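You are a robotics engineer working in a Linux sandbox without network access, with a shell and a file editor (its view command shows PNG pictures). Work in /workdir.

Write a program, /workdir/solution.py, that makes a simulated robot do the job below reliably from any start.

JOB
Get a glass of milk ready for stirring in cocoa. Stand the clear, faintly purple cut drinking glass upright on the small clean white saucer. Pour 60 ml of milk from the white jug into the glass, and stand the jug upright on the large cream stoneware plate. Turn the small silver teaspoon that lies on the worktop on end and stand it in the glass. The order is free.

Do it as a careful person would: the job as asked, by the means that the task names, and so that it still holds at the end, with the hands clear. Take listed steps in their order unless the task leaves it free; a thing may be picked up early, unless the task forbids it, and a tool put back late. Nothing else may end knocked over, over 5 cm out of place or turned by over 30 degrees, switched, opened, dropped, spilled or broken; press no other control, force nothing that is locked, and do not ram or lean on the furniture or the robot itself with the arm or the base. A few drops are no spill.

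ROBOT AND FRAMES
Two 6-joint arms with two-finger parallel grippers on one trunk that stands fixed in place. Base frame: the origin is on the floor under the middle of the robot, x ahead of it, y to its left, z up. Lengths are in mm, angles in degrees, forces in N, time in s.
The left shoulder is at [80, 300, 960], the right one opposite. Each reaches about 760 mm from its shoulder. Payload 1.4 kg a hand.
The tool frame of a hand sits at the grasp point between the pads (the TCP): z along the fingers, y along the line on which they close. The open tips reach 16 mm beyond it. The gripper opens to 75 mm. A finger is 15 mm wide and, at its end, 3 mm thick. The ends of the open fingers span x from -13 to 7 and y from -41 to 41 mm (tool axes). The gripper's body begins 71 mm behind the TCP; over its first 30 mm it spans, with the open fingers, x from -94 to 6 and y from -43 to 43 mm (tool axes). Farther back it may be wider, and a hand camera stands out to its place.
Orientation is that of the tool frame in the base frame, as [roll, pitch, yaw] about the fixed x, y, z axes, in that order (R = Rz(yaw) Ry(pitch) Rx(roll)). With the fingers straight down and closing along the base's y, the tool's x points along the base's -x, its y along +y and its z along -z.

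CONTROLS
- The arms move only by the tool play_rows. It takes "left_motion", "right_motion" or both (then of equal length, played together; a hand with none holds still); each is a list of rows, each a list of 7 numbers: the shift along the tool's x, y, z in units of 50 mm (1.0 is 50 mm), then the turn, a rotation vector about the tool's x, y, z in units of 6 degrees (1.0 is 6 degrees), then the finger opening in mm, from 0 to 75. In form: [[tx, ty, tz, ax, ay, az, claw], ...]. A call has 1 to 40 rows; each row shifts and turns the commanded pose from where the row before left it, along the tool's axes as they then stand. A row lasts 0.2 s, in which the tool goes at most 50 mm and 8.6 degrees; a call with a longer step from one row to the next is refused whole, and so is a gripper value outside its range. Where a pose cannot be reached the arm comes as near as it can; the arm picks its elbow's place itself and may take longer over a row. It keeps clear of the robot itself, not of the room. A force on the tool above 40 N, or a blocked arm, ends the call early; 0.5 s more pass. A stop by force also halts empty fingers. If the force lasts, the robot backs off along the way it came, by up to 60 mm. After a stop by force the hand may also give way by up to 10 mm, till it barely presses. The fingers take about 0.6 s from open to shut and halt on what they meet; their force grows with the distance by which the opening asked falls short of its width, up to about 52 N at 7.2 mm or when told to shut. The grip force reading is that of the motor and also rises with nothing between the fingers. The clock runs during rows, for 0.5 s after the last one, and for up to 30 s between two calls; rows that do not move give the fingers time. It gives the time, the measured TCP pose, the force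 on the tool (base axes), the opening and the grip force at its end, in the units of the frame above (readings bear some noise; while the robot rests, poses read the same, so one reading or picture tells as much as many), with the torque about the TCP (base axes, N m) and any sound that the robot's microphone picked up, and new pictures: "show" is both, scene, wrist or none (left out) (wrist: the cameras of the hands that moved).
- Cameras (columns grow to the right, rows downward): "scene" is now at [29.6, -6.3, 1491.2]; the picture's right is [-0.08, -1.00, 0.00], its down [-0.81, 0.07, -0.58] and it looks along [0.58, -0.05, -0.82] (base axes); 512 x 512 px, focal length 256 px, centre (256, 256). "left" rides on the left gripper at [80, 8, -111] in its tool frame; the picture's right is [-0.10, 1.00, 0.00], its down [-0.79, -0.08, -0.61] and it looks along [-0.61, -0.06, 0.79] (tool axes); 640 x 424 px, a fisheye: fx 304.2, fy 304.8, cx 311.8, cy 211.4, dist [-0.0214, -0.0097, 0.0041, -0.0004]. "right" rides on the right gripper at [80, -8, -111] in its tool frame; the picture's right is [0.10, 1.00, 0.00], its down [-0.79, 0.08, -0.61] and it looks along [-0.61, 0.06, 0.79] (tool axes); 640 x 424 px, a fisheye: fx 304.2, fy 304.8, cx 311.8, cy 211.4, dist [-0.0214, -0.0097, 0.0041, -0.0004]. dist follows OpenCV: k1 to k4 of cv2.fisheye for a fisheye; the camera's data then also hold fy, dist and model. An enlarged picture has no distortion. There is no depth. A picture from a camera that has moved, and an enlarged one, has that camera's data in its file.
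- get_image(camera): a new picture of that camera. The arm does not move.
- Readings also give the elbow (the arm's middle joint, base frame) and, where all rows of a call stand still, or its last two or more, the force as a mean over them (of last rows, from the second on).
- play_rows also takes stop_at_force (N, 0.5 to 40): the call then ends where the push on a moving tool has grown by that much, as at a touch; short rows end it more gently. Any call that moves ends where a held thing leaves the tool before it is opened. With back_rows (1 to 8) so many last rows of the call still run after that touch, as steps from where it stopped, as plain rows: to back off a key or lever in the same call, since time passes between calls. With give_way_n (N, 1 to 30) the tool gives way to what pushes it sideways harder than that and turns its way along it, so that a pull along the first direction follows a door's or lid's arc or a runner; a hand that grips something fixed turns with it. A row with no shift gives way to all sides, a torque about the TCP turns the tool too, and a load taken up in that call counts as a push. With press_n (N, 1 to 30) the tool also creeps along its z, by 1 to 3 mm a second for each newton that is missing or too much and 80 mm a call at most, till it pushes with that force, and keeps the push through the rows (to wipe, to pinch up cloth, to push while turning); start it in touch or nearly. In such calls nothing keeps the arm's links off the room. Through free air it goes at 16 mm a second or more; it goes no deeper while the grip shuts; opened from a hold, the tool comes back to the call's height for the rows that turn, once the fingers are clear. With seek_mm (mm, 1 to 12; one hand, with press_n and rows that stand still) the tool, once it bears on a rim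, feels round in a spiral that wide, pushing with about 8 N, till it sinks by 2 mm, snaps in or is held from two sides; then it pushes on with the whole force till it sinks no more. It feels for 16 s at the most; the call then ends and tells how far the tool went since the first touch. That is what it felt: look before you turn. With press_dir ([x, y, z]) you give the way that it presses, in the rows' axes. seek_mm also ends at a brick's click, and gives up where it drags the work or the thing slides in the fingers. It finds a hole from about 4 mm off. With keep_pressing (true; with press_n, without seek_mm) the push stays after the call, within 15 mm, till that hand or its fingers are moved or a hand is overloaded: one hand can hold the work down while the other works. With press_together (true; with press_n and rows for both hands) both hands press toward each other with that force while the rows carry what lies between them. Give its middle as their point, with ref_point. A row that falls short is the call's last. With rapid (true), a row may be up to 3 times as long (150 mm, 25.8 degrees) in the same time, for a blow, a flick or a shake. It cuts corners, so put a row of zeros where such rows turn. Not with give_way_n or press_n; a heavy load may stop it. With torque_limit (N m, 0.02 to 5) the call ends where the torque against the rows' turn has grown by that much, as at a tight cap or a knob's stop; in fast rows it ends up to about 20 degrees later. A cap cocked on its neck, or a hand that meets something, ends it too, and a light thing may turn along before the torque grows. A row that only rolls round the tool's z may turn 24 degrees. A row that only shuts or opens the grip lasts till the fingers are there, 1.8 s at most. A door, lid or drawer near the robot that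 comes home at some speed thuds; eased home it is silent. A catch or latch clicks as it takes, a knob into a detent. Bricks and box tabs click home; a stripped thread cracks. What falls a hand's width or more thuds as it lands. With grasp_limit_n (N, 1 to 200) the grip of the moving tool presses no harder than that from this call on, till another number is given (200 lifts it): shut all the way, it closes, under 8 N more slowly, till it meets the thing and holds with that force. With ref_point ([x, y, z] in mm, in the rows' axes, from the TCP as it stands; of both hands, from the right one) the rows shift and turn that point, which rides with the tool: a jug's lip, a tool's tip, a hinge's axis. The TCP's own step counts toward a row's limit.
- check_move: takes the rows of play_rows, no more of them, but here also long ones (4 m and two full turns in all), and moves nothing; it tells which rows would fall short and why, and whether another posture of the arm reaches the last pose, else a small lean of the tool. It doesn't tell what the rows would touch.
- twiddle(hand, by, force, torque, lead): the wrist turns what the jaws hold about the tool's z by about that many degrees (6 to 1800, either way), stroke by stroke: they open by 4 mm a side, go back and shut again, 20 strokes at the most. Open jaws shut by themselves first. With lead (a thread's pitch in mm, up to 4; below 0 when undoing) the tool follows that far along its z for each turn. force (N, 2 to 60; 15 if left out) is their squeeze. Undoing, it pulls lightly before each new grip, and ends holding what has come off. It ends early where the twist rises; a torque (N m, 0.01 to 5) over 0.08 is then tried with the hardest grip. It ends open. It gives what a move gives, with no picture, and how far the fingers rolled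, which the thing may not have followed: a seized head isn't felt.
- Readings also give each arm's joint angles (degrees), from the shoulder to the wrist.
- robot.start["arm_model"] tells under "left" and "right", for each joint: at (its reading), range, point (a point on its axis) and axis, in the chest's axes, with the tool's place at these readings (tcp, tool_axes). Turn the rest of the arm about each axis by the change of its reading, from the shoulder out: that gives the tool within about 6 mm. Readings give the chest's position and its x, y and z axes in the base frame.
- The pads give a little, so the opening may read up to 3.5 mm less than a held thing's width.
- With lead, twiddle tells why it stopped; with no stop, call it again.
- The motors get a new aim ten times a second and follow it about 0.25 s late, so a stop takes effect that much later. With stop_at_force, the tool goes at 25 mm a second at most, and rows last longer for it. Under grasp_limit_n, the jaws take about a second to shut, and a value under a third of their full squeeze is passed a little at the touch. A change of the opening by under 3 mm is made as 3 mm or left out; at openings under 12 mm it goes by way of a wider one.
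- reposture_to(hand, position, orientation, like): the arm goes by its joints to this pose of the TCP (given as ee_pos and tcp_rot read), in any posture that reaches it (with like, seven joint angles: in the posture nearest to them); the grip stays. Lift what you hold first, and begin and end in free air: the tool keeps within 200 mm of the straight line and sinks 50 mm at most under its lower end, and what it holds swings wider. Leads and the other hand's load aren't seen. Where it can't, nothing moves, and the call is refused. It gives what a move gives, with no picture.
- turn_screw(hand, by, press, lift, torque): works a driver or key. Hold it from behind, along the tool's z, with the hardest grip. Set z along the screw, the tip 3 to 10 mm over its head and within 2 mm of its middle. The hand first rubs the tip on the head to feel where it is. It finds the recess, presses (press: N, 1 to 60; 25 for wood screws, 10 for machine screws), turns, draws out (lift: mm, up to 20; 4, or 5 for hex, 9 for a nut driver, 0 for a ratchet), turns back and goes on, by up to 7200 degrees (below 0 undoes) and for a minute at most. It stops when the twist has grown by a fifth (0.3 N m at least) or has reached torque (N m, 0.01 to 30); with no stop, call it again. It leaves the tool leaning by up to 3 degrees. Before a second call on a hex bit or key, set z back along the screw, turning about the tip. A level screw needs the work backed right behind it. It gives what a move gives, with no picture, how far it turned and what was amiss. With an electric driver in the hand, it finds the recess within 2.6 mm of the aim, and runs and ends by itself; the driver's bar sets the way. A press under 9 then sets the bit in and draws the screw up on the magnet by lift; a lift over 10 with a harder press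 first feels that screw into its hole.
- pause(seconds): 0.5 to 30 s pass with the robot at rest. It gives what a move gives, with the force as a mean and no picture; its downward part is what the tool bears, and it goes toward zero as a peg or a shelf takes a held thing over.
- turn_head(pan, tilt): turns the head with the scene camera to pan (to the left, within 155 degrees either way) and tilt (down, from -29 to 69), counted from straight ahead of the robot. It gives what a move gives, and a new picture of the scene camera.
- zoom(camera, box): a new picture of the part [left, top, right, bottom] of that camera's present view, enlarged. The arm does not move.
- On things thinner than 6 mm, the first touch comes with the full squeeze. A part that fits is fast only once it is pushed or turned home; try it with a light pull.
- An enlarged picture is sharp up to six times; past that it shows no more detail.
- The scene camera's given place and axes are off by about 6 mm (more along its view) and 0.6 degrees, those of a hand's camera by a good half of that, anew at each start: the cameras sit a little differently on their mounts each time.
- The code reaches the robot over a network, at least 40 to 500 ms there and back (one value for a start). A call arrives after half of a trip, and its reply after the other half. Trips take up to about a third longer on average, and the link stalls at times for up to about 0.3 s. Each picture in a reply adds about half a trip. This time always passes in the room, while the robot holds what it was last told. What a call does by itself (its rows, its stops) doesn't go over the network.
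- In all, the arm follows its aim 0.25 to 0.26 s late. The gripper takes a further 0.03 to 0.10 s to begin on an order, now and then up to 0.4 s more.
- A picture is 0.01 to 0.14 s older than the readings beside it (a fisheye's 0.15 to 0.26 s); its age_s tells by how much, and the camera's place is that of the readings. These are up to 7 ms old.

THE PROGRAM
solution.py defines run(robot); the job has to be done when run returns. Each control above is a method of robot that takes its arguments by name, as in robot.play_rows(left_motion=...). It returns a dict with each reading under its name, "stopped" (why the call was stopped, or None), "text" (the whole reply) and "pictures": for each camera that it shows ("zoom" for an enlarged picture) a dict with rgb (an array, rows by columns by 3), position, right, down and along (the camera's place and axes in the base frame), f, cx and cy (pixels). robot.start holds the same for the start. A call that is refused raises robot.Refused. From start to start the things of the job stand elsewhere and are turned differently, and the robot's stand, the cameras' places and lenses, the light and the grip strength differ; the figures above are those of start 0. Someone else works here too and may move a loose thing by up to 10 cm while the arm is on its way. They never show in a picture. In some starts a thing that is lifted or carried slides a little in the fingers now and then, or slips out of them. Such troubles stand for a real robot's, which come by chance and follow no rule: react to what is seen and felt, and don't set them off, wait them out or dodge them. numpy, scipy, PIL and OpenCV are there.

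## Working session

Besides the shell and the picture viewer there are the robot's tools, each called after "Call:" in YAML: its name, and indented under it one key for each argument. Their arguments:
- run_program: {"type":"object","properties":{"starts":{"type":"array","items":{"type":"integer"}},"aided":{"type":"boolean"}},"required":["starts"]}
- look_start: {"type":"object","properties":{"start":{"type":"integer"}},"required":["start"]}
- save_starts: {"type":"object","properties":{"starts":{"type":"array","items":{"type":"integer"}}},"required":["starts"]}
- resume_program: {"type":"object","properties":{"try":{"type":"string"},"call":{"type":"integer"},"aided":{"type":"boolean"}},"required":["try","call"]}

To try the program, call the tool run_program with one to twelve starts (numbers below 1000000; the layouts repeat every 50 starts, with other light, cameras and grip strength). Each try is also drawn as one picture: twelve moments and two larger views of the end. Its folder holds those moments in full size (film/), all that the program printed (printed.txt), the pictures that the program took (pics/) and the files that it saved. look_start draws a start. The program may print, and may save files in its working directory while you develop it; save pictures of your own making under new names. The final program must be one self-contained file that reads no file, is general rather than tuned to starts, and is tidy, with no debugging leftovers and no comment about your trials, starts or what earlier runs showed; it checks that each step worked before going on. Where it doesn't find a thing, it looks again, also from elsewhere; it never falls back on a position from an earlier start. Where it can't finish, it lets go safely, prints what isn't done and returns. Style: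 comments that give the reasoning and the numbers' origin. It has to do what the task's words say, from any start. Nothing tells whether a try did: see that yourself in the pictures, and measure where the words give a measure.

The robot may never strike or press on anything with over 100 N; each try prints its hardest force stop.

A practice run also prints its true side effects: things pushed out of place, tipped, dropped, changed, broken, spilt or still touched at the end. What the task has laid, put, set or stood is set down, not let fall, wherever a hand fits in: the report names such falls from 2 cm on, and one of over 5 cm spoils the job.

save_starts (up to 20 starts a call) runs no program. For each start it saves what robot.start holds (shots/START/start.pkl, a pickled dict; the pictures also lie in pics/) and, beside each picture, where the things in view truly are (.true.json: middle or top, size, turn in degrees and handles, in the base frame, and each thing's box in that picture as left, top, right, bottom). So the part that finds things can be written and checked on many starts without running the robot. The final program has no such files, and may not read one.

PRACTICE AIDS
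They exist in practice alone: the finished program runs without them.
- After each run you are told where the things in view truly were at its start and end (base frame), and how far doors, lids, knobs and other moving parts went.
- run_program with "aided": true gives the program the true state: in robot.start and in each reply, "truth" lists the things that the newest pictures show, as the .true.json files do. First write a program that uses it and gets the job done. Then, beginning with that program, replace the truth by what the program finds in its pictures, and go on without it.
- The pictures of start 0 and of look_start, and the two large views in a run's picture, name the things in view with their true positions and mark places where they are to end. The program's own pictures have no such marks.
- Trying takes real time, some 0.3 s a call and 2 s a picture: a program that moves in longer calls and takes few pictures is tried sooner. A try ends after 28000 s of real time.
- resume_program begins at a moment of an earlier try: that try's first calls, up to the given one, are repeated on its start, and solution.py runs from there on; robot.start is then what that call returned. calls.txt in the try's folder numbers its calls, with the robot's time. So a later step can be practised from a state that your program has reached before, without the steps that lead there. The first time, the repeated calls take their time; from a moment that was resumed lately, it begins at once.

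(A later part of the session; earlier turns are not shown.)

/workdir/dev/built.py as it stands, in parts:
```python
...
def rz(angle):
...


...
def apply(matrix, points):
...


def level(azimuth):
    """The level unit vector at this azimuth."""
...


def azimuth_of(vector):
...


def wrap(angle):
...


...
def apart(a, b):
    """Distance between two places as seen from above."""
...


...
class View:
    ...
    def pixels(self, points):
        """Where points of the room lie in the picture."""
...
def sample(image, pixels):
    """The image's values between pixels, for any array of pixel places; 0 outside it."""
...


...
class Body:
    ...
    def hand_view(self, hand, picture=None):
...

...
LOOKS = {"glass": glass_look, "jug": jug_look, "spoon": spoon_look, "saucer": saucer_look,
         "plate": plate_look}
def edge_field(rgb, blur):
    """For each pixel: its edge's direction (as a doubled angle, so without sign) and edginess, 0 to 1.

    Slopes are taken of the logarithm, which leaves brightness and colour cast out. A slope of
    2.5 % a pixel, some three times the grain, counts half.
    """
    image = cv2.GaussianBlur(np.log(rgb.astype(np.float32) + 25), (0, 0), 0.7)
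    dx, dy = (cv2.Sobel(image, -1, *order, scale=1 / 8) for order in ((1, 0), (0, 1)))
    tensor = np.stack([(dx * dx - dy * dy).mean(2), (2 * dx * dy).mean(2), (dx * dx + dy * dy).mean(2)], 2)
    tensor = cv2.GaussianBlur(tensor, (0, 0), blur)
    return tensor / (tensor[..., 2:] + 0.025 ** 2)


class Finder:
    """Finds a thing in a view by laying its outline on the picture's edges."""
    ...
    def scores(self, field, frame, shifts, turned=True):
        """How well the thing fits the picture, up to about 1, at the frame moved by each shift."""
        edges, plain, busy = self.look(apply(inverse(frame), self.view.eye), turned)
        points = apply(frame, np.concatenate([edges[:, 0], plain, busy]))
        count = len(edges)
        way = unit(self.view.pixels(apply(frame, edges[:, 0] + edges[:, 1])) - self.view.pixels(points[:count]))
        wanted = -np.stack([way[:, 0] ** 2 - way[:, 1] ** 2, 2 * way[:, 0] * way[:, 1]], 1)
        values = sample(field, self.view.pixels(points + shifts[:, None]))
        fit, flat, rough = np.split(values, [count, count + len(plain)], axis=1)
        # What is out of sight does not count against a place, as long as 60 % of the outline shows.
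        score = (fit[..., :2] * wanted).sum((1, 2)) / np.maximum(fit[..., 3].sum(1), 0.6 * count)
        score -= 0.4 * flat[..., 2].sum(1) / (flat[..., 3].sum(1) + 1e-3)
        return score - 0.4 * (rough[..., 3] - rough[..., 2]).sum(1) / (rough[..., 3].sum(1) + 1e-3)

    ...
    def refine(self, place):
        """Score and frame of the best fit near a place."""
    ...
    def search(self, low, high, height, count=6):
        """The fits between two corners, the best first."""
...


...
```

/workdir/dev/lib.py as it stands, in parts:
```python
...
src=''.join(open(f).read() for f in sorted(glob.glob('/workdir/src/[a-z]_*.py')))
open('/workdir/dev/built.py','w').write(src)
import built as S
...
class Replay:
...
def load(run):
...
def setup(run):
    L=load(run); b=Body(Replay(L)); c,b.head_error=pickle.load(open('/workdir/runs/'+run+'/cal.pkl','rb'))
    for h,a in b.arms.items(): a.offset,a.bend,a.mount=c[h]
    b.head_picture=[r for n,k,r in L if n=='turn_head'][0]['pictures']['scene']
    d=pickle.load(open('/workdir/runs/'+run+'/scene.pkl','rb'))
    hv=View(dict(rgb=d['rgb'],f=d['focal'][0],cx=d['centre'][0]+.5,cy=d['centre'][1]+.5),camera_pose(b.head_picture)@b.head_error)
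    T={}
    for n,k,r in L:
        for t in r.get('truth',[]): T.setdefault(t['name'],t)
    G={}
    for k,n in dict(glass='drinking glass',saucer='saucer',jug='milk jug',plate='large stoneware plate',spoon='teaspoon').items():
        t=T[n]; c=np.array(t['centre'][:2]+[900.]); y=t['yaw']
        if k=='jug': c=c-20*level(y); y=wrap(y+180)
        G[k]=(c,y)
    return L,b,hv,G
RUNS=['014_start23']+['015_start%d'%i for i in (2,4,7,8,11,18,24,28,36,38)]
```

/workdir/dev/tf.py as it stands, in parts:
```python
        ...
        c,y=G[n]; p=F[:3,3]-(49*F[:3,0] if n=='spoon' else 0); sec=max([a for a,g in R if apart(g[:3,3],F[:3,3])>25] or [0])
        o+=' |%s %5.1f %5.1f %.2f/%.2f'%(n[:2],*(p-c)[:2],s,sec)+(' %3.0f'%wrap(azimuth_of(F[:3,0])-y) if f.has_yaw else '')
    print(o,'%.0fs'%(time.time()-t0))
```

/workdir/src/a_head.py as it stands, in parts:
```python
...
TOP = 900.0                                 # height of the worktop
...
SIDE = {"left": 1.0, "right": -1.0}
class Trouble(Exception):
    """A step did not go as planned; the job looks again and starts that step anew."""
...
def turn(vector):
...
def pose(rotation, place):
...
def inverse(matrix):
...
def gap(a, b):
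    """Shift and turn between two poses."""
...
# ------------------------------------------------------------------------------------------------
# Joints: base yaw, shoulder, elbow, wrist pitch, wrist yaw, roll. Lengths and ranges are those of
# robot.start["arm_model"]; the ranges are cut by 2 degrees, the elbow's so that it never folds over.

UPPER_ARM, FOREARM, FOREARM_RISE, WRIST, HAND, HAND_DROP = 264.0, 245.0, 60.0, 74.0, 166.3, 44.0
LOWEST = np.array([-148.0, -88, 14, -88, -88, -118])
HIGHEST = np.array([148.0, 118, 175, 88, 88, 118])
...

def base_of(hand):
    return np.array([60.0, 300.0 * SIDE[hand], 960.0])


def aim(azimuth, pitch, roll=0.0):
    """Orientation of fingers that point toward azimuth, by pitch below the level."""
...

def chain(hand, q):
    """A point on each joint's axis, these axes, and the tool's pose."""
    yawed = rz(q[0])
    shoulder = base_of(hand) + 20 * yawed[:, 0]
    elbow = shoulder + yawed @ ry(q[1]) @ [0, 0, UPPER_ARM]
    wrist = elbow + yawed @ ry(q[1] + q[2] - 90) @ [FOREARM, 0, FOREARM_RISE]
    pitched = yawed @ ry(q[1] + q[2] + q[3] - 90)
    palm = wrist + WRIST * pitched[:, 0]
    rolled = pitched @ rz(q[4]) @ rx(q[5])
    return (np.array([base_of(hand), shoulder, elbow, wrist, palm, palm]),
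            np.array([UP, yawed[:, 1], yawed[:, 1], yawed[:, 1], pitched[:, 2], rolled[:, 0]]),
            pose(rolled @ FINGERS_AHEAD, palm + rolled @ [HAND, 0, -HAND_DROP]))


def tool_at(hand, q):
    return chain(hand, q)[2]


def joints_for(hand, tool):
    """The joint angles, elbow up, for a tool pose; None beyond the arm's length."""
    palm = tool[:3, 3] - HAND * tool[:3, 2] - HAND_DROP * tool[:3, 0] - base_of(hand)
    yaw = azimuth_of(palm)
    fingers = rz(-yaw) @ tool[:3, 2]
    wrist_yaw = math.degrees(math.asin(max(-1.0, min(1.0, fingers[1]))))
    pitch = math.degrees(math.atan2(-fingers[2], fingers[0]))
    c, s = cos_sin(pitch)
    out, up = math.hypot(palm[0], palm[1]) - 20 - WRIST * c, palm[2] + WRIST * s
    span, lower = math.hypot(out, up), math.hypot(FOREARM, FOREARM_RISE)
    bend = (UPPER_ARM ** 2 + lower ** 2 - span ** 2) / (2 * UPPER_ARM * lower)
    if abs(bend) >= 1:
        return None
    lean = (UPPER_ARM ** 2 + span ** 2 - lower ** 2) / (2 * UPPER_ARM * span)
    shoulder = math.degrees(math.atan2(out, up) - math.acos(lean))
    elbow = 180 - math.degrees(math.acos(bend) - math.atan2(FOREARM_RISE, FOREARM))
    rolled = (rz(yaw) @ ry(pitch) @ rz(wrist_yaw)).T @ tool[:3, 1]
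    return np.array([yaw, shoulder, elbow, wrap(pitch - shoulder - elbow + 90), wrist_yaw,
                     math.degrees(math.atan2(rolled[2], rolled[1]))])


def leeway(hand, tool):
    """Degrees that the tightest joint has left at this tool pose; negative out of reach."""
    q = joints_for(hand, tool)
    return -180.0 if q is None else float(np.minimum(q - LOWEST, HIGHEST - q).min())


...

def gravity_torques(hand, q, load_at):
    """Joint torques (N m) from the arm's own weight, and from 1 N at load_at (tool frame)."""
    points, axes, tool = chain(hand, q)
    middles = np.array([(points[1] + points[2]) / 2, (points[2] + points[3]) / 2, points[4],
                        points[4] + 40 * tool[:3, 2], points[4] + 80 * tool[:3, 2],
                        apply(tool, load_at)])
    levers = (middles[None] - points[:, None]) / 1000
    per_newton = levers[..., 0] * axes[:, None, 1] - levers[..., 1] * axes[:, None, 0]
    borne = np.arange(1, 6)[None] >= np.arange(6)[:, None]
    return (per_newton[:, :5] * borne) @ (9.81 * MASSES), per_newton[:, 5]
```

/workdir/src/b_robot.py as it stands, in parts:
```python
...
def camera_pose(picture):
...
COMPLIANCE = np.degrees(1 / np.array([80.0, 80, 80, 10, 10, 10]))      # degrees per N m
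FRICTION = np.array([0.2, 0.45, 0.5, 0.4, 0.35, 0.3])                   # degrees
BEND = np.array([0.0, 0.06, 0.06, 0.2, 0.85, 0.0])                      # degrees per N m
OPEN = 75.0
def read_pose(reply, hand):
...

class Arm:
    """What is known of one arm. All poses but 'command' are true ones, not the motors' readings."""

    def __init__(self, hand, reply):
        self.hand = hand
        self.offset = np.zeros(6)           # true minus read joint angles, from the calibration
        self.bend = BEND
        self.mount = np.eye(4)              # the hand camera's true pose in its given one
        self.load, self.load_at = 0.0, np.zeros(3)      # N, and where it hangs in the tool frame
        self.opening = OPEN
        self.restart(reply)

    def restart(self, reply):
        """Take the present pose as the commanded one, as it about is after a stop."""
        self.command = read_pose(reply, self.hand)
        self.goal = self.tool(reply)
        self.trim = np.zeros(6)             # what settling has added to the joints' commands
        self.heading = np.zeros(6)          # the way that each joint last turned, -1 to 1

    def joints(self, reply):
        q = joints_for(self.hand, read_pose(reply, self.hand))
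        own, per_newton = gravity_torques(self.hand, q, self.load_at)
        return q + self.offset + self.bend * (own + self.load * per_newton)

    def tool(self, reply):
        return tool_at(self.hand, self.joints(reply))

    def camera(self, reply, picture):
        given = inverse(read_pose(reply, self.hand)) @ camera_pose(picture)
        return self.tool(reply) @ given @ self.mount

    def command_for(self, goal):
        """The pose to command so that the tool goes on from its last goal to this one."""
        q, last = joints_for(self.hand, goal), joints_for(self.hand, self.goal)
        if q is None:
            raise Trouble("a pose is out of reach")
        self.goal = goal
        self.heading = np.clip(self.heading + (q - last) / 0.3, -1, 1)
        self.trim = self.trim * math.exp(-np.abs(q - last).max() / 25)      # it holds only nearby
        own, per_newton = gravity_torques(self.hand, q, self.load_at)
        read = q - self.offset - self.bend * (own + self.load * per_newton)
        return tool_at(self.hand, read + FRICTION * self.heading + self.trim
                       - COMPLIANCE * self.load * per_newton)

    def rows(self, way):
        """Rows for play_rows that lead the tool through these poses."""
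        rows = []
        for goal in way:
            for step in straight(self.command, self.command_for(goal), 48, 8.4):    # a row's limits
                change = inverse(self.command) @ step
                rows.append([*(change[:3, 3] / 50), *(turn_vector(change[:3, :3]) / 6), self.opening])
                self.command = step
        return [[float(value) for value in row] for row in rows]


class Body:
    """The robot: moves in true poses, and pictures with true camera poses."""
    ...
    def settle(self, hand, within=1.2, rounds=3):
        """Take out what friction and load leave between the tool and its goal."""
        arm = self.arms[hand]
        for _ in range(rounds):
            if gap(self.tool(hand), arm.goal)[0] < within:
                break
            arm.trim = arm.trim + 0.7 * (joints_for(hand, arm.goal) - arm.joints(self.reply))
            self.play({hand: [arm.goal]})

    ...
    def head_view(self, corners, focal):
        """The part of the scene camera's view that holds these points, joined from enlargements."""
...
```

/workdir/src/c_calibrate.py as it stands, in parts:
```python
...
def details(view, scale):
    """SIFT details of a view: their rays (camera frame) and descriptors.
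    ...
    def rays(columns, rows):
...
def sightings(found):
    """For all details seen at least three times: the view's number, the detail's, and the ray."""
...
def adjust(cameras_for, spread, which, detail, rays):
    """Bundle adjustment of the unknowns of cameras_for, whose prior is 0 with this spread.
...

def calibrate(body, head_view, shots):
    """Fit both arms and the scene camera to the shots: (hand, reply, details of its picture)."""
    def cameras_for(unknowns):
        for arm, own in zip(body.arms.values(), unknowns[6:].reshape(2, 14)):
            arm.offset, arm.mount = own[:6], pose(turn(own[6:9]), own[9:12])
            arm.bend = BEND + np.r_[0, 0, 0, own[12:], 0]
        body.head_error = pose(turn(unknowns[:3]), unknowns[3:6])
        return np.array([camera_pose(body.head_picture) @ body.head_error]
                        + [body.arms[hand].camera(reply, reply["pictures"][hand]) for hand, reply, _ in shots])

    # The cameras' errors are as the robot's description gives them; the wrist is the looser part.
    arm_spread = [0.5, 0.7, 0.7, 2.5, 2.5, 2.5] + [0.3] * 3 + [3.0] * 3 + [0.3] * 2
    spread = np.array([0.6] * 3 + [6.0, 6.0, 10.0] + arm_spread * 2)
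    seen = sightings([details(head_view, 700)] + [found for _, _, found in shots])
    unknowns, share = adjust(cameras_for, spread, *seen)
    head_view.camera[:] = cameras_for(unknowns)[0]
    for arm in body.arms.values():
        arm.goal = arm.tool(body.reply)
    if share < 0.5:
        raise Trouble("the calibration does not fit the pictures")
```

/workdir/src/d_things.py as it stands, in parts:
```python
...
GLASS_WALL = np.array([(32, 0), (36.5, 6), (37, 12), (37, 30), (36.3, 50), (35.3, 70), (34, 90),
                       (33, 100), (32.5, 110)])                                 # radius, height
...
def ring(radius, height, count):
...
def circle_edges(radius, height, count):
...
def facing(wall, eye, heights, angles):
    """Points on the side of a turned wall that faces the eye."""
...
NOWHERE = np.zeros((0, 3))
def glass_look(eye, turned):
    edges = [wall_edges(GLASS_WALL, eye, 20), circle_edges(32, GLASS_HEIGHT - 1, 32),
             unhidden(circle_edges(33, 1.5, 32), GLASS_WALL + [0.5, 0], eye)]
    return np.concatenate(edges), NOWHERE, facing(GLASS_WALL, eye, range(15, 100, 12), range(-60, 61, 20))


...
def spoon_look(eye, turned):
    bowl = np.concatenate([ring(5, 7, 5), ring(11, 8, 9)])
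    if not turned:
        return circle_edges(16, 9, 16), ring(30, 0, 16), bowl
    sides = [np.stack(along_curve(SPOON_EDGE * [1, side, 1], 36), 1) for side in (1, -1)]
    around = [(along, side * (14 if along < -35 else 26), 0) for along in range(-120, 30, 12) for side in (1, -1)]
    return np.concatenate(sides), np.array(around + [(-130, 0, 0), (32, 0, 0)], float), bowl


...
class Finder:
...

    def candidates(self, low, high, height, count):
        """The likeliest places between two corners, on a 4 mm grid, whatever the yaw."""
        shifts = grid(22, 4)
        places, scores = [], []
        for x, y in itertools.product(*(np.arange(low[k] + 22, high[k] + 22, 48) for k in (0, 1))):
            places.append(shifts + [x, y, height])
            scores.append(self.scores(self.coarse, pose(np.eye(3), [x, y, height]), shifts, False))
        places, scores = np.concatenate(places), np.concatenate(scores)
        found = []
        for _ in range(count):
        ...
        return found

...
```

```bash
cd /workdir/src; python - <<'EOF'
import re
s=open('a_head.py').read()
s=s.replace('''def base_of(hand):
    return np.array([60.0, 300.0 * SIDE[hand], 960.0])


''','')
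s=s.replace("def chain(hand, q):","def chain(base, q):").replace("base_of(hand)","base").replace("def tool_at(hand, q):\n    return chain(hand, q)[2]","def tool_at(base, q):\n    return chain(base, q)[2]").replace("def joints_for(hand, tool)","def joints_for(base, tool)")
i=s.index("def leeway(");j=s.index("def gravity_torques(")
s=s[:i]+s[j:]
s=s.replace("def gravity_torques(hand, q, load_at)","def gravity_torques(q, load_at)").replace("points, axes, tool = chain(hand, q)","points, axes, tool = chain(np.zeros(3), q)")
s=s.replace("LOWEST = np.array([-148.0, -88, 14,","LOWEST = np.array([-148.0, -88, 18,")
s=s.replace("""# Joints: base yaw, shoulder, elbow, wrist pitch, wrist yaw, roll. Lengths and ranges are those of
# robot.start["arm_model"]; the ranges are cut by 2 degrees, the elbow's so that it never folds over.
""","""# Joints: base yaw, shoulder, elbow, wrist pitch, wrist yaw, roll. Lengths and ranges are those of
# robot.start["arm_model"]; the elbow's range stops short of the straight arm, at 14 degrees.
""")
open('a_head.py','w').write(s)
s=open('b_robot.py').read()
i=s.index("class Arm:");j=s.index("    def rows(self, way):")
s=s[:i]+'''class Arm:
    """What is known of one arm. All poses but 'command' are true ones, not the motors' readings."""

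    def __init__(self, hand, reply):
        self.hand = hand
        self.read_base = np.array([60.0, 300.0 * SIDE[hand], 960.0])
        self.base = self.read_base          # the next four come from the calibration
        self.offset = np.zeros(6)           # true minus read joint angles
        self.bend = BEND
        self.mount = np.eye(4)              # the hand camera's true pose in its given one
        self.load, self.load_at = 0.0, np.zeros(3)      # N, and where it hangs in the tool frame
        self.opening = OPEN
        self.restart(reply)

    def restart(self, reply):
        """Take the present pose as the commanded one, as it about is after a stop."""
        self.command = read_pose(reply, self.hand)
        self.goal = self.tool(reply)
        self.trim = np.zeros(6)             # what settling has added to the joints' commands
        self.heading = np.zeros(6)          # the way that each joint last turned, -1 to 1

    def misreading(self, q):
        """True minus read joint angles in this posture."""
        own, per_newton = gravity_torques(q, self.load_at)
        return self.offset + self.bend * (own + self.load * per_newton)

    def joints(self, reply):
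        q = joints_for(self.read_base, read_pose(reply, self.hand))
        return q + self.misreading(q)

    def tool(self, reply):
        return tool_at(self.base, self.joints(reply))

    def camera(self, reply, picture):
        given = inverse(read_pose(reply, self.hand)) @ camera_pose(picture)
        return self.tool(reply) @ given @ self.mount

    def leeway(self, tool):
        """Degrees that the tightest joint has left at this tool pose; negative out of reach."""
        q = joints_for(self.base, tool)
        if q is None:
            return -180.0
        return float(np.minimum(q - self.offset - LOWEST, HIGHEST - q + self.offset).min())

    def by_joints(self, start, end, mm=35.0, degrees=7.0):
        """Poses on the way on which all joints turn evenly from start (left out) to end."""
        first, last = joints_for(self.base, start), joints_for(self.base, end)
        count = 4
        while True:
            way = [tool_at(self.base, first + (last - first) * k / count) for k in range(count + 1)]
            excess = (np.max([gap(a, b) for a, b in zip(way, way[1:])], axis=0) / [mm, degrees]).max()
            if excess <= 1:
                return way[1:]
            count = math.ceil(count * excess)

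    def command_for(self, goal):
        """The pose to command so that the tool goes on from its last goal to this one."""
        q, last = joints_for(self.base, goal), joints_for(self.base, self.goal)
        self.goal = goal
        self.heading = np.clip(self.heading + (q - last) / 0.3, -1, 1)
        self.trim = self.trim * math.exp(-np.abs(q - last).max() / 25)      # it holds only nearby
        sag = COMPLIANCE * self.load * gravity_torques(q, self.load_at)[1]
        return tool_at(self.read_base, q - self.misreading(q) - sag + FRICTION * self.heading + self.trim)

'''+s[j:]
s=s.replace("joints_for(hand, arm.goal)","joints_for(arm.base, arm.goal)").replace("0.06, 0.06, 0.2, 0.85, 0.0]) ","0.06, 0.06, 0.12, 0.87, 0.0])")
open('b_robot.py','w').write(s)
s=open('c_calibrate.py').read()
i=s.index("def calibrate(")
s=s[:i]+'''def calibrate(body, head_view, shots):
    """Fit both arms and the scene camera to the shots: (hand, reply, details of its picture)."""
    def cameras_for(unknowns):
        for arm, own in zip(body.arms.values(), unknowns[6:].reshape(2, 17)):
            arm.offset, arm.mount = own[:6], pose(turn(own[6:9]), own[9:12])
            arm.bend = BEND + np.r_[0, 0, 0, own[12:14], 0]
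            # With the fingers down in front of the shoulder, the read place is nearly right,
            # however far off the angles are. That ties the arms to the base frame.
            tool = pose(aim(0, 90), [420, arm.read_base[1], TOP])
            q = joints_for(arm.read_base, tool)
            arm.base = tool[:3, 3] - tool_at(np.zeros(3), q + arm.misreading(q))[:3, 3] + own[14:]
        body.head_error = pose(turn(unknowns[:3]), unknowns[3:6])
        return np.array([camera_pose(body.head_picture) @ body.head_error]
                        + [body.arms[hand].camera(reply, reply["pictures"][hand]) for hand, reply, _ in shots])

    # Spreads as the robot's description gives them. For an arm: joint offsets (the wrist is the
    # loose part), the camera's turn and shift, the wrist's bending, and the arm's place.
    arm_spread = [0.4, 0.3, 0.3, 3.0, 2.5, 3.0] + [0.3] * 3 + [3.0, 3.0, 4.0] + [0.1] * 2 + [1.5] * 3
    spread = np.array([0.6] * 3 + [6.0, 6.0, 10.0] + arm_spread * 2)
    seen = sightings([details(head_view, 700)] + [found for _, _, found in shots])
    unknowns, share = adjust(cameras_for, spread, *seen)
    head_view.camera[:] = cameras_for(unknowns)[0]
    for arm in body.arms.values():
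        arm.goal = arm.tool(body.reply)
    if share < 0.5:
        raise Trouble("the calibration does not fit the pictures")
'''
open('c_calibrate.py','w').write(s)
s=open('../dev/lib.py').read()
s=s.replace("a.offset,a.bend,a.mount=c[h]","a.offset,a.bend,a.mount,a.base=c[h]");open('../dev/lib.py','w').write(s)
EOF
cd ../dev; cat > tc3.py <<'EOF'
from lib import *
for run in sys.argv[1:]:
    L=load(run); b=Body(Replay(L)); d='/workdir/runs/'+run
    seen=pickle.load(open(d+'/seen.pkl','rb')); R=pickle.load(open(d+'/rays.pkl','rb'))
    b.head_picture=[r for n,k,r in L if n=='turn_head'][0]['pictures']['scene']
    shots=[(h,r,None) for n,k,r in L if k.get('show')=='wrist' for h in SIDE]
    S.details=lambda *a:None; S.sightings=lambda f:seen
    hv=types.SimpleNamespace(camera=np.eye(4)); calibrate(b,hv,shots)
    pickle.dump(({h:(a.offset,a.bend,a.mount,a.base) for h,a in b.arms.items()},b.head_error),open(d+'/cal.pkl','wb'))
    C=[hv.camera]+[b.arms[h].camera(r,r['pictures'][h]) for h,r,_ in shots]; o=run[4:].ljust(8)
    for n in ('saucer','glass','jug','plate'):
        o+=' | '+n[:2]
        for g,sel in (('H',lambda i:i==0),('L',lambda i:i%2==1),('R',lambda i:i and i%2==0)):
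            E=[]
            for m,i,dd,t in R:
                if m==n and sel(i): u=C[i][:3,:3]@dd; E.append((C[i][:3,3]+u*(t[2]-C[i][2,3])/u[2]-t)[:2])
            if E and (g,n) not in(('R','glass'),('L','plate'),('L','jug'),('R','saucer')): o+=' %s%5.1f%5.1f'%(g,*np.median(E,0))
    print(o)
EOF
export OMP_NUM_THREADS=1; python tc3.py 014_start23 015_start{2,4,7,8} > /tmp/o1 & python tc3.py 015_start{11,18,24,28,36,38} > /tmp/o2; wait; cat /tmp/o1 /tmp/o2
```

```text
start23  | sa H -2.3  0.7 L -1.2  1.6 | gl H -1.7 -0.2 L -1.5  0.2 | ju H -0.5 -0.9 R  1.0 -1.2 | pl H -1.8  2.3 R -1.3  1.5
start2   | sa H  0.4  0.4 L  0.2  0.4 | gl H  0.7 -0.0 L  2.6  0.2 | ju H -2.0  0.6 | pl H -2.7  2.6 R -1.3  1.6
start4   | sa H -2.3 -0.3 L -2.8  0.8 | gl H  1.2  0.3 L  1.3  1.6 | ju H  0.2 -0.8 R  3.0  1.8 | pl H -7.1  3.1 R -6.1  0.5
start7   | sa H -4.4  0.4 L -4.7  0.7 | gl H -6.0 -0.8 L -7.0 -0.7 | ju H -0.3 -0.4 R -0.5 -1.3 | pl H -0.9  1.5 R -1.2 -0.3
start8   | sa H -1.1  0.8 L -1.4  0.4 | gl H -0.7 -0.3 L -1.1  1.1 | ju H  0.1  1.8 R  3.6  2.0 | pl H -2.9  2.7 R -1.5  1.1
start11  | sa H -1.0 -0.9 L  0.0 -0.5 | gl H -1.5 -1.4 | ju H -6.1  0.0 | pl H -2.0  1.7 R -6.5 -0.3
start18  | sa H -0.2 -0.5 L  1.0 -0.6 | gl H  0.1 -1.6 L  0.3 -1.4 | ju H  1.4 -0.2 R  3.5  1.6 | pl H -2.6  1.4 R -6.7 -1.1
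start24  | sa H -1.9  0.5 L -3.1  1.3 | gl H  0.3  0.2 L  1.7  2.7 | ju H -5.2  1.8 | pl H -3.3  2.7 R -1.4 -0.6
start28  | sa H -0.3  0.3 L -0.7  0.2 | gl H  0.6  0.3 L -0.4 -1.0 | ju H  0.1  1.6 R  0.8  1.0 | pl H -2.7  3.3 R -4.6 -1.5
start36  | sa H -0.6  1.4 L -0.1  0.8 | gl H  0.9  1.6 L  1.2  1.4 | ju H  2.0 -0.3 | pl H  0.4  2.4 R -3.2 -0.2
start38  | sa H -0.1  0.2 L  1.3 -1.4 | gl H -0.2 -0.4 L  0.9  0.1 | ju H  3.2 -1.5 | pl H -1.3  0.5 R -1.7 -0.7
```

```bash
cd /workdir/dev; cat >> lib.py <<'EOF'
def crop(v,n,F,size=300,span=None,pts=True):
    e,pl,bu=LOOKS[n](apply(inverse(F),v.eye),True); P=v.pixels(apply(F,e[:,0])); lo,hi=P.min(0),P.max(0); c=(lo+hi)/2; s=size/((hi-lo).max()*1.25) if span is None else size/span
    M=np.array([[s,0,size/2-s*c[0]],[0,s,size/2-s*c[1]]]); im=cv2.warpAffine(v.rgb[...,::-1].copy(),M,(size,size),flags=cv2.INTER_CUBIC)
    if pts:
        for p in (P-c)*s+size/2: cv2.circle(im,(int(round(p[0])),int(round(p[1]))),1,(0,255,0),-1)
    return im
def sheet(ims,cols,name='a'):
    while len(ims)%cols: ims.append(ims[0]*0)
    cv2.imwrite('/workdir/v/'+name+'.png',np.vstack([np.hstack(ims[i:i+cols]) for i in range(0,len(ims),cols)]))
EOF
cat > t7.py <<'EOF'
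from lib import *
ims=[]
for run in [RUNS[i] for i in (0,7,8,9,2)]:
    L,b,v,G=setup(run)
    for n in ('spoon','jug','glass'):
        c,y=G[n]; c=c+(49*level(y) if n=='spoon' else 0); f=Finder(v,n,c); s,F=f.refine(c); im=crop(v,n,F); cv2.putText(im,'%s %.2f %s'%(run[4:],s,(F[:3,3]-c)[:2].round(0)),(2,12),0,.4,(0,255,255)); ims.append(im)
sheet([ims[i*3+k] for k in range(3) for i in range(5)],5)
EOF
python t7.py
```

```text
(no output)
```

View /workdir/v/a.png

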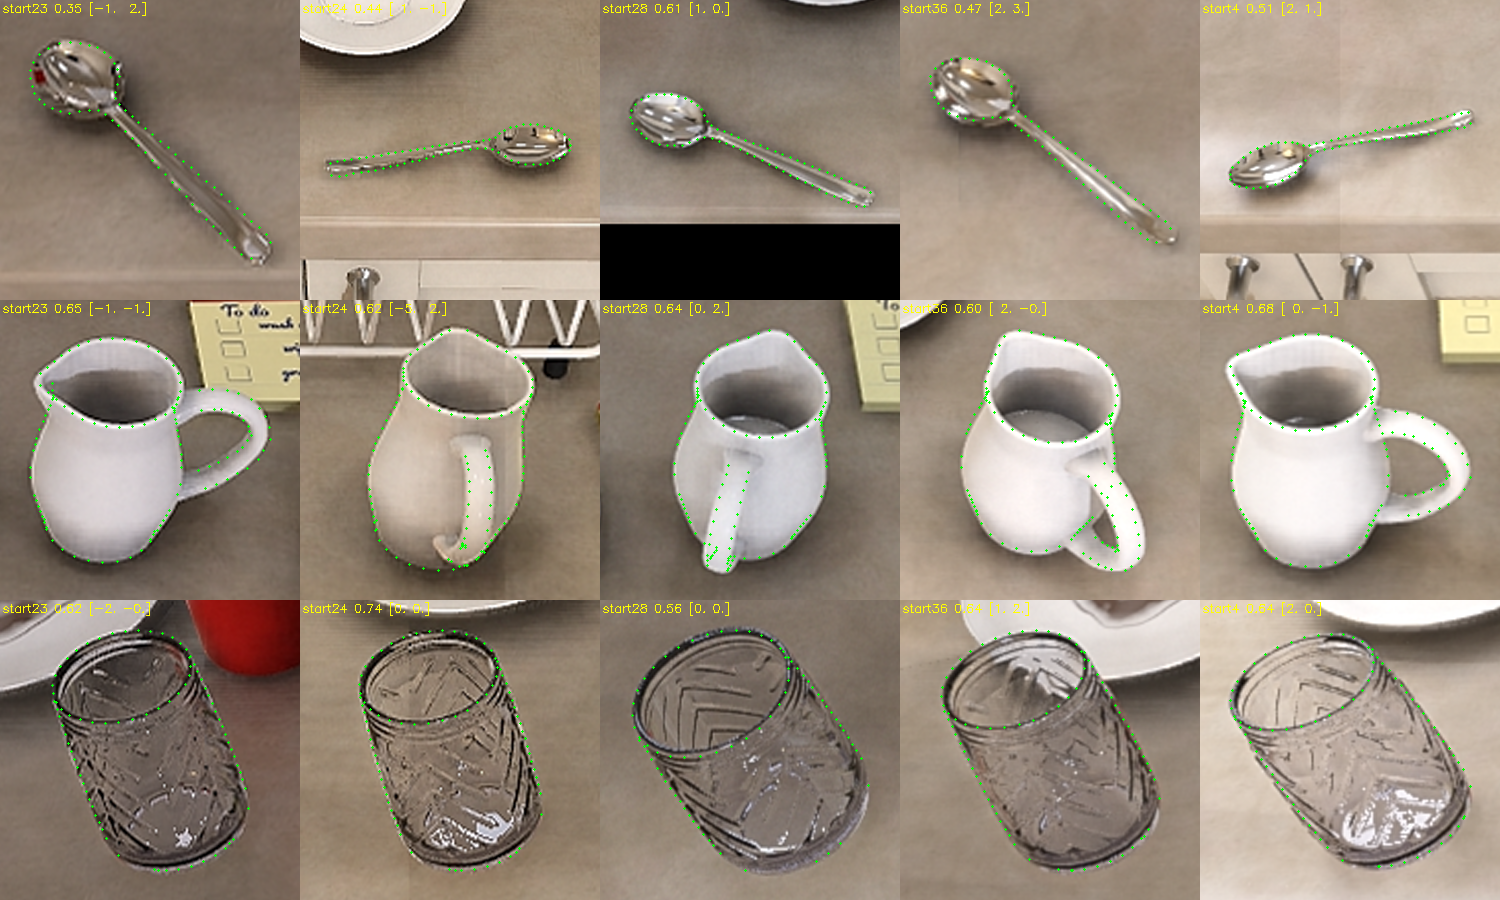

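```bash
cd /workdir/dev; cat > t8.py <<'EOF'
from lib import *
base=open('built.py').read()
def variant(tau,w,gb):
    s=base.replace("0.025 ** 2","%g ** 2"%tau).replace("score -= 0.4 * flat","score -= %g * flat"%w).replace("(0, 0), 0.7)","(0, 0), %g)"%gb); m=types.ModuleType('m'); exec(s,m.__dict__); return m
D=[setup(r) for r in RUNS]
for tau,w,gb in eval(sys.argv[1]):
    m=variant(tau,w,gb); o=''
    for L,b,v,G in D:
        c,y=G['spoon']; c=c+49*level(y); f=m.Finder(v,'spoon',c); R=f.search([G['plate'][0][0]-170,-600],[660,600],900,14)
        t=[s for s,F in R if apart(F[:3,3],c)<10 and abs(wrap(azimuth_of(F[:3,0])-y))<10]; fa=[(s,F) for s,F in R if apart(F[:3,3],c)>25]
        o+=' %.2f/%.2f'%(max(t or [0]),fa[0][0])
    print(tau,w,gb,o,flush=True)
EOF
export OMP_NUM_THREADS=1; python t8.py "[(.025,.4,.7),(.025,1,.7),(.015,.7,.7)]" > /tmp/o1 & python t8.py "[(.015,1,.7),(.01,.7,.7),(.012,1,1.)]" > /tmp/o2; wait; cat /tmp/o1 /tmp/o2
```

```text
0.025 0.4 0.7  0.35/0.22 0.41/0.43 0.51/0.35 0.44/0.43 0.43/0.34 0.44/0.28 0.52/0.30 0.44/0.38 0.61/0.46 0.47/0.37 0.50/0.47
0.025 1 0.7  0.24/0.03 0.25/0.09 0.39/0.15 0.28/0.05 0.24/0.04 0.31/0.01 0.31/0.03 0.33/0.22 0.50/0.00 0.40/0.28 0.40/0.25
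0.015 0.7 0.7  0.25/0.15 0.27/0.25 0.43/0.26 0.30/0.17 0.26/0.18 0.32/0.16 0.36/0.08 0.36/0.33 0.51/0.00 0.43/0.26 0.40/0.14
0.015 1 0.7  0.16/0.06 0.14/0.12 0.33/0.06 0.17/0.09 0.11/0.08 0.21/-0.03 0.22/0.07 0.26/0.06 0.41/0.00 0.35/0.21 0.31/0.06
0.01 0.7 0.7  0.18/0.16 0.19/0.23 0.37/0.15 0.23/0.28 0.18/0.19 0.25/0.16 0.31/0.04 0.29/0.30 0.44/0.00 0.36/0.25 0.33/0.15
0.012 1 1.0  0.14/0.07 0.10/0.12 0.26/0.17 0.16/0.15 0.10/0.14 0.17/0.01 0.20/0.13 0.22/0.09 0.39/0.00 0.35/0.21 0.25/0.09
```

```bash
cd /workdir/dev; sed -i 's/score -= 0.4 \* flat/score -= 0.8 * flat/' ../src/d_things.py; cat > t9.py <<'EOF'
from lib import *
A=[];B=[]
for run in RUNS:
    L,b,v,G=setup(run); c,y=G['spoon']; c=c+49*level(y); f=Finder(v,'spoon',c); R=f.search([G['plate'][0][0]-170,-600],[660,600],900,14)
    s,F=[(s,F) for s,F in R if apart(F[:3,3],c)>25][0]; im=crop(v,'spoon',F,220); cv2.putText(im,'%.2f %s'%(s,F[:2,3].round(0)),(2,12),0,.4,(0,255,255)); A.append(im)
sheet(A,6)
EOF
python t9.py
```

```text
(no output)
```

View /workdir/v/a.png

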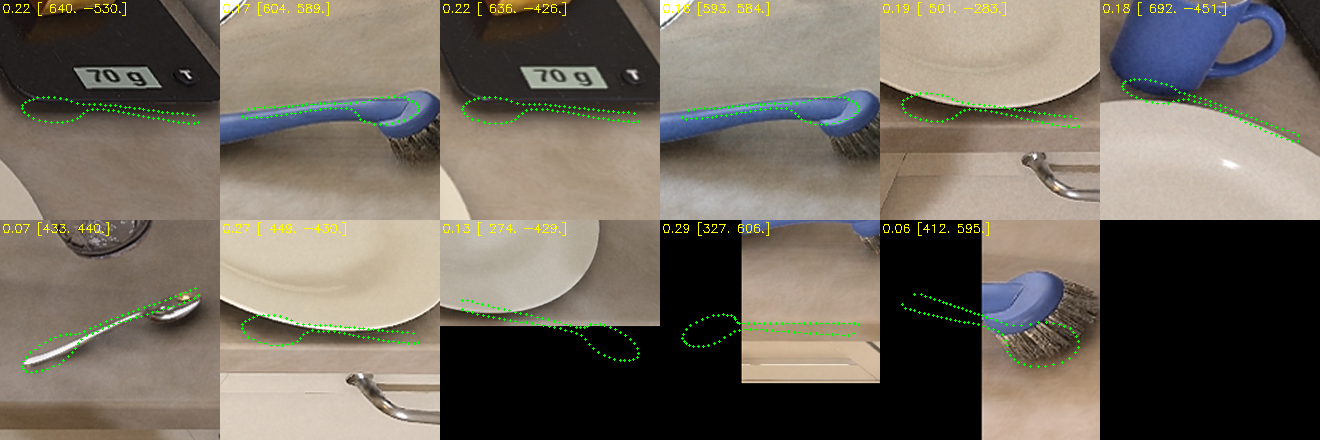

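```bash
cd /workdir/dev; python - <<'EOF'
s=open('../src/d_things.py').read()
i=s.index("        score -= 0.8 * flat");j=s.index("    def candidates")
s=s[:i]+'''        if len(busy):
            score *= np.minimum(rough[..., 2].sum(1) / np.maximum(rough[..., 3].sum(1), 0.6 * len(busy)) / 0.7, 1)
        return score - 0.6 * flat[..., 2].sum(1) / (flat[..., 3].sum(1) + 1e-3)

'''+s[j:]
s=s.replace("    if not turned:\n        return circle_edges(16, 9, 16), ring(30, 0, 16), bowl","    if not turned:\n        return circle_edges(16, 9, 24), ring(30, 0, 16), bowl")
open('../src/d_things.py','w').write(s)
EOF
cat > tf.py <<'EOF'
from lib import *
for run in RUNS:
    L,b,v,G=setup(run); o=run[4:].ljust(8); t0=time.time()
    for n in LOOKS:
        f=Finder(v,n,np.array([520,0,900.])); R=f.search([G['plate'][0][0]-170,-640],[660 if n=='spoon' else 820,600],900,14 if n=='spoon' else 4); s,F=R[0]
        c,y=G[n]; p=F[:3,3]-(49*F[:3,0] if n=='spoon' else 0); sec=max([a for a,g in R if apart(g[:3,3]-(49*g[:3,0] if n=='spoon' else 0),p)>25] or [0])
        o+=' |%s %4.0f %4.0f %.2f/%.2f'%(n[:2],*(p-c)[:2],s,sec)+(' %3.0f'%wrap(azimuth_of(F[:3,0])-y) if f.has_yaw else '')
    print(o,'%.0fs'%(time.time()-t0))
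EOF
cat > tf3.py <<'EOF'
from lib import *
out={n:[] for n in LOOKS}
for run in RUNS:
    L,b,v,G=setup(run)
    for _,k,r in L:
      if k.get('show')=='wrist':
        b.reply=r
        for h in SIDE:
          v=b.hand_view(h,r['pictures'][h])
          for n in ('glass','jug','spoon'):
            c,y=G[n]; c=c+(49*level(y) if n=='spoon' else 0); F0=pose(rz(y),c); e=LOOKS[n](apply(inverse(F0),v.eye),True)[0]
            if sample(v.clear,v.pixels(apply(F0,e[:,0]))).mean()<.85 or np.linalg.norm(c-v.eye)>350: continue
            R=Finder(v,n,c).search(c-120,c+120,900,6); t=[(s,F) for s,F in R if apart(F[:3,3],c)<15]; fa=[s for s,F in R if apart(F[:3,3]-49*F[:3,0]*(n=='spoon'),G[n][0])>25]
            out[n].append([t[0][0] if t else 0,max(fa or [0]),*((t[0][1][:2,3]-c[:2]) if t else (0,0)),wrap(azimuth_of(t[0][1][:3,0])-y) if t and n!='glass' else 0])
for n,o in out.items():
    if o: o=np.array(o); print(n,len(o),'\n',np.percentile(o,[0,10,50,90,100],axis=0),'min margin',np.sort(o[:,0]-o[:,1])[:4])
EOF
export OMP_NUM_THREADS=1; python tf.py > /tmp/o1 & python tf3.py > /tmp/o2; wait; cat /tmp/o1 /tmp/o2
```

```text
start23  |gl   -1    0 0.71/0.47 |ju   -0   -1 0.61/0.34  -2 |sp   -0    2 0.35/0.19   1 |sa   -2    1 0.95/0.17 |pl   -2    2 0.88/0.00 6s
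start2   |gl    1    0 0.75/0.52 |ju   -2    1 0.58/0.31   0 |sp    1   -0 0.38/0.37  -3 |sa    1    1 0.95/0.20 |pl   -3    2 0.89/0.00 5s
start4   |gl    2    0 0.76/0.43 |ju    0   -1 0.64/0.33  -2 |sp   -0    1 0.51/0.38  -2 |sa   -2   -0 0.96/0.22 |pl   -3    2 0.89/0.00 5s
start7   |gl   -6   -1 0.69/0.57 |ju   -0   -1 0.58/0.28   0 |sp   -4   -0 0.41/0.30  -2 |sa   -4    0 0.92/0.16 |pl   -1    1 0.87/0.00 4s
start8   |gl    0    0 0.80/0.54 |ju    0    2 0.65/0.26   0 |sp   -1    0 0.41/0.29   1 |sa   -1    1 0.92/0.16 |pl   -3    2 0.86/0.00 4s
start11  |gl   -1   -1 0.61/0.49 |ju   -6   -0 0.47/0.32  -1 |sp   -1   -2 0.46/0.18   2 |sa   -1   -1 0.94/0.21 |pl   -2    2 0.87/0.00 4s
start18  |gl    1   -1 0.76/0.47 |ju    1   -0 0.61/0.30   2 |sp   -0    1 0.50/0.11   1 |sa    0   -0 0.94/0.20 |pl   -3    1 0.87/0.00 4s
start24  |gl    0    0 0.81/0.37 |ju   -5    2 0.55/0.31  -0 |sp   -1   -1 0.45/0.21   2 |sa   -2    0 0.94/0.24 |pl   -3    2 0.90/0.00 4s
start28  |gl    1    1 0.67/0.42 |ju   -0    2 0.60/0.33   1 |sp    1   -0 0.62/0.27  -1 |sa    0    0 0.96/0.19 |pl    0    2 0.87/0.21 5s
start36  |gl    2    2 0.75/0.44 |ju    2   -0 0.55/0.37  -0 |sp    2    3 0.50/0.32  -0 |sa   -0    1 0.95/0.23 |pl    0    2 0.91/0.00 4s
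start38  |gl    0    0 0.73/0.39 |ju    3   -1 0.61/0.34  -0 |sp   -0    2 0.48/0.22  -2 |sa    0    0 0.95/0.16 |pl   -1    0 0.92/0.00 5s
glass 13 
 [[ 0.52  0.17 -9.   -2.7   0.  ]
 [ 0.53  0.17 -2.62 -2.2   0.  ]
 [ 0.62  0.25  0.    0.3   0.  ]
 [ 0.75  0.45  2.26  1.3   0.  ]
 [ 0.76  0.46  2.7   2.    0.  ]] min margin [0.13 0.18 0.18 0.23]
jug 6 
 [[  0.18   0.15  -6.6   -1.   -35.5 ]
 [  0.31   0.16  -3.65  -0.5  -18.5 ]
 [  0.51   0.18   1.     0.85  -0.5 ]
 [  0.56   0.21   2.8    2.15   0.  ]
 [  0.59   0.22   3.3    2.3    0.5 ]] min margin [-0.05  0.26  0.34  0.35]
spoon 19 
 [[ 0.25  0.   -2.3  -4.6  -3.  ]
 [ 0.36  0.   -0.88 -3.16 -3.  ]
 [ 0.41  0.05  1.5   0.   -1.  ]
 [ 0.47  0.22  3.38  1.94  1.7 ]
 [ 0.49  0.23  4.7   7.1   3.  ]] min margin [0.05 0.15 0.16 0.17]
```

```bash
cd /workdir/dev; python - <<'EOF'
s=open('../src/d_things.py').read()
s=s.replace('''    return np.concatenate(edges), NOWHERE, facing(GLASS_WALL, eye, range(15, 100, 12), range(-60, 61, 20))''','''    beside = facing(GLASS_WALL + [14, 0], eye, range(0, 61, 15), (-90, 90))
    before = facing(GLASS_WALL + [20, 0], eye, [0], range(-60, 61, 30))
    return (np.concatenate(edges), np.concatenate([beside, before]),
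            facing(GLASS_WALL, eye, range(15, 100, 12), range(-60, 61, 20)))''')
open('../src/d_things.py','w').write(s)
EOF
cat > t10.py <<'EOF'
from lib import *
ims=[]
for run in RUNS:
    L,b,v,G=setup(run); e=G['plate'][0][0]-150
    xs=np.arange(200.,620); P=np.stack([*np.meshgrid(xs,np.arange(-350.,450,5)),np.full((160,420),TOP)],-1)
    g=sample(cv2.GaussianBlur(np.log(v.rgb.astype(np.float32).mean(2)+25),(0,0),.8),v.pixels(P)); d=np.median(g[:,2:]-g[:,:-2],0); x=xs[1:-1]
    pk=[i for i in range(2,len(d)-2) if abs(d[i])==abs(d[i-2:i+3]).max() and abs(d[i])>.012]
    print(run[4:],[(int(x[i]-e),round(float(d[i]),2)) for i in pk if x[i]>e-45])
EOF
python t10.py; python tf.py | cut -c1-32
```

```text
start23 [(-43, 0.02), (-38, 0.06), (-23, 0.02), (-11, -0.14), (8, 0.09), (14, -0.06)]
start2 [(-38, 0.03), (-16, -0.14), (8, 0.08), (14, -0.02), (19, -0.02)]
start4 [(-40, 0.03), (-37, 0.02), (-10, -0.14), (8, 0.09), (14, -0.01)]
start7 [(-19, -0.06), (6, 0.06), (14, -0.03), (20, -0.01), (24, -0.01)]
start8 [(-38, 0.03), (-17, -0.15), (7, 0.11), (14, -0.03)]
start11 [(-40, 0.03), (-22, 0.02), (-11, -0.16), (8, 0.1), (14, -0.02)]
start18 [(-40, 0.03), (-10, -0.15), (8, 0.09), (15, -0.03)]
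start24 [(-30, 0.02), (-13, -0.15), (8, 0.09), (14, -0.04)]
start28 [(10, 0.08), (16, -0.05)]
start36 [(-42, 4.52), (-18, 0.08), (-7, -0.14), (10, 0.1), (16, -0.04)]
start38 [(-44, 4.81), (-7, -0.16), (8, 0.09), (15, -0.03)]
start23  |gl   -1    0 0.63/0.13
start2   |gl    1    0 0.70/0.20
start4   |gl    2    0 0.72/0.00
start7   |gl   -7   -1 0.59/0.22
start8   |gl   -0    0 0.71/0.00
start11  |gl   -2   -1 0.53/0.15
start18  |gl    1   -1 0.64/0.18
start24  |gl    0    0 0.75/0.20
start28  |gl    1    1 0.63/0.25
start36  |gl    1    2 0.68/0.10
start38  |gl    0   -0 0.67/0.20
```

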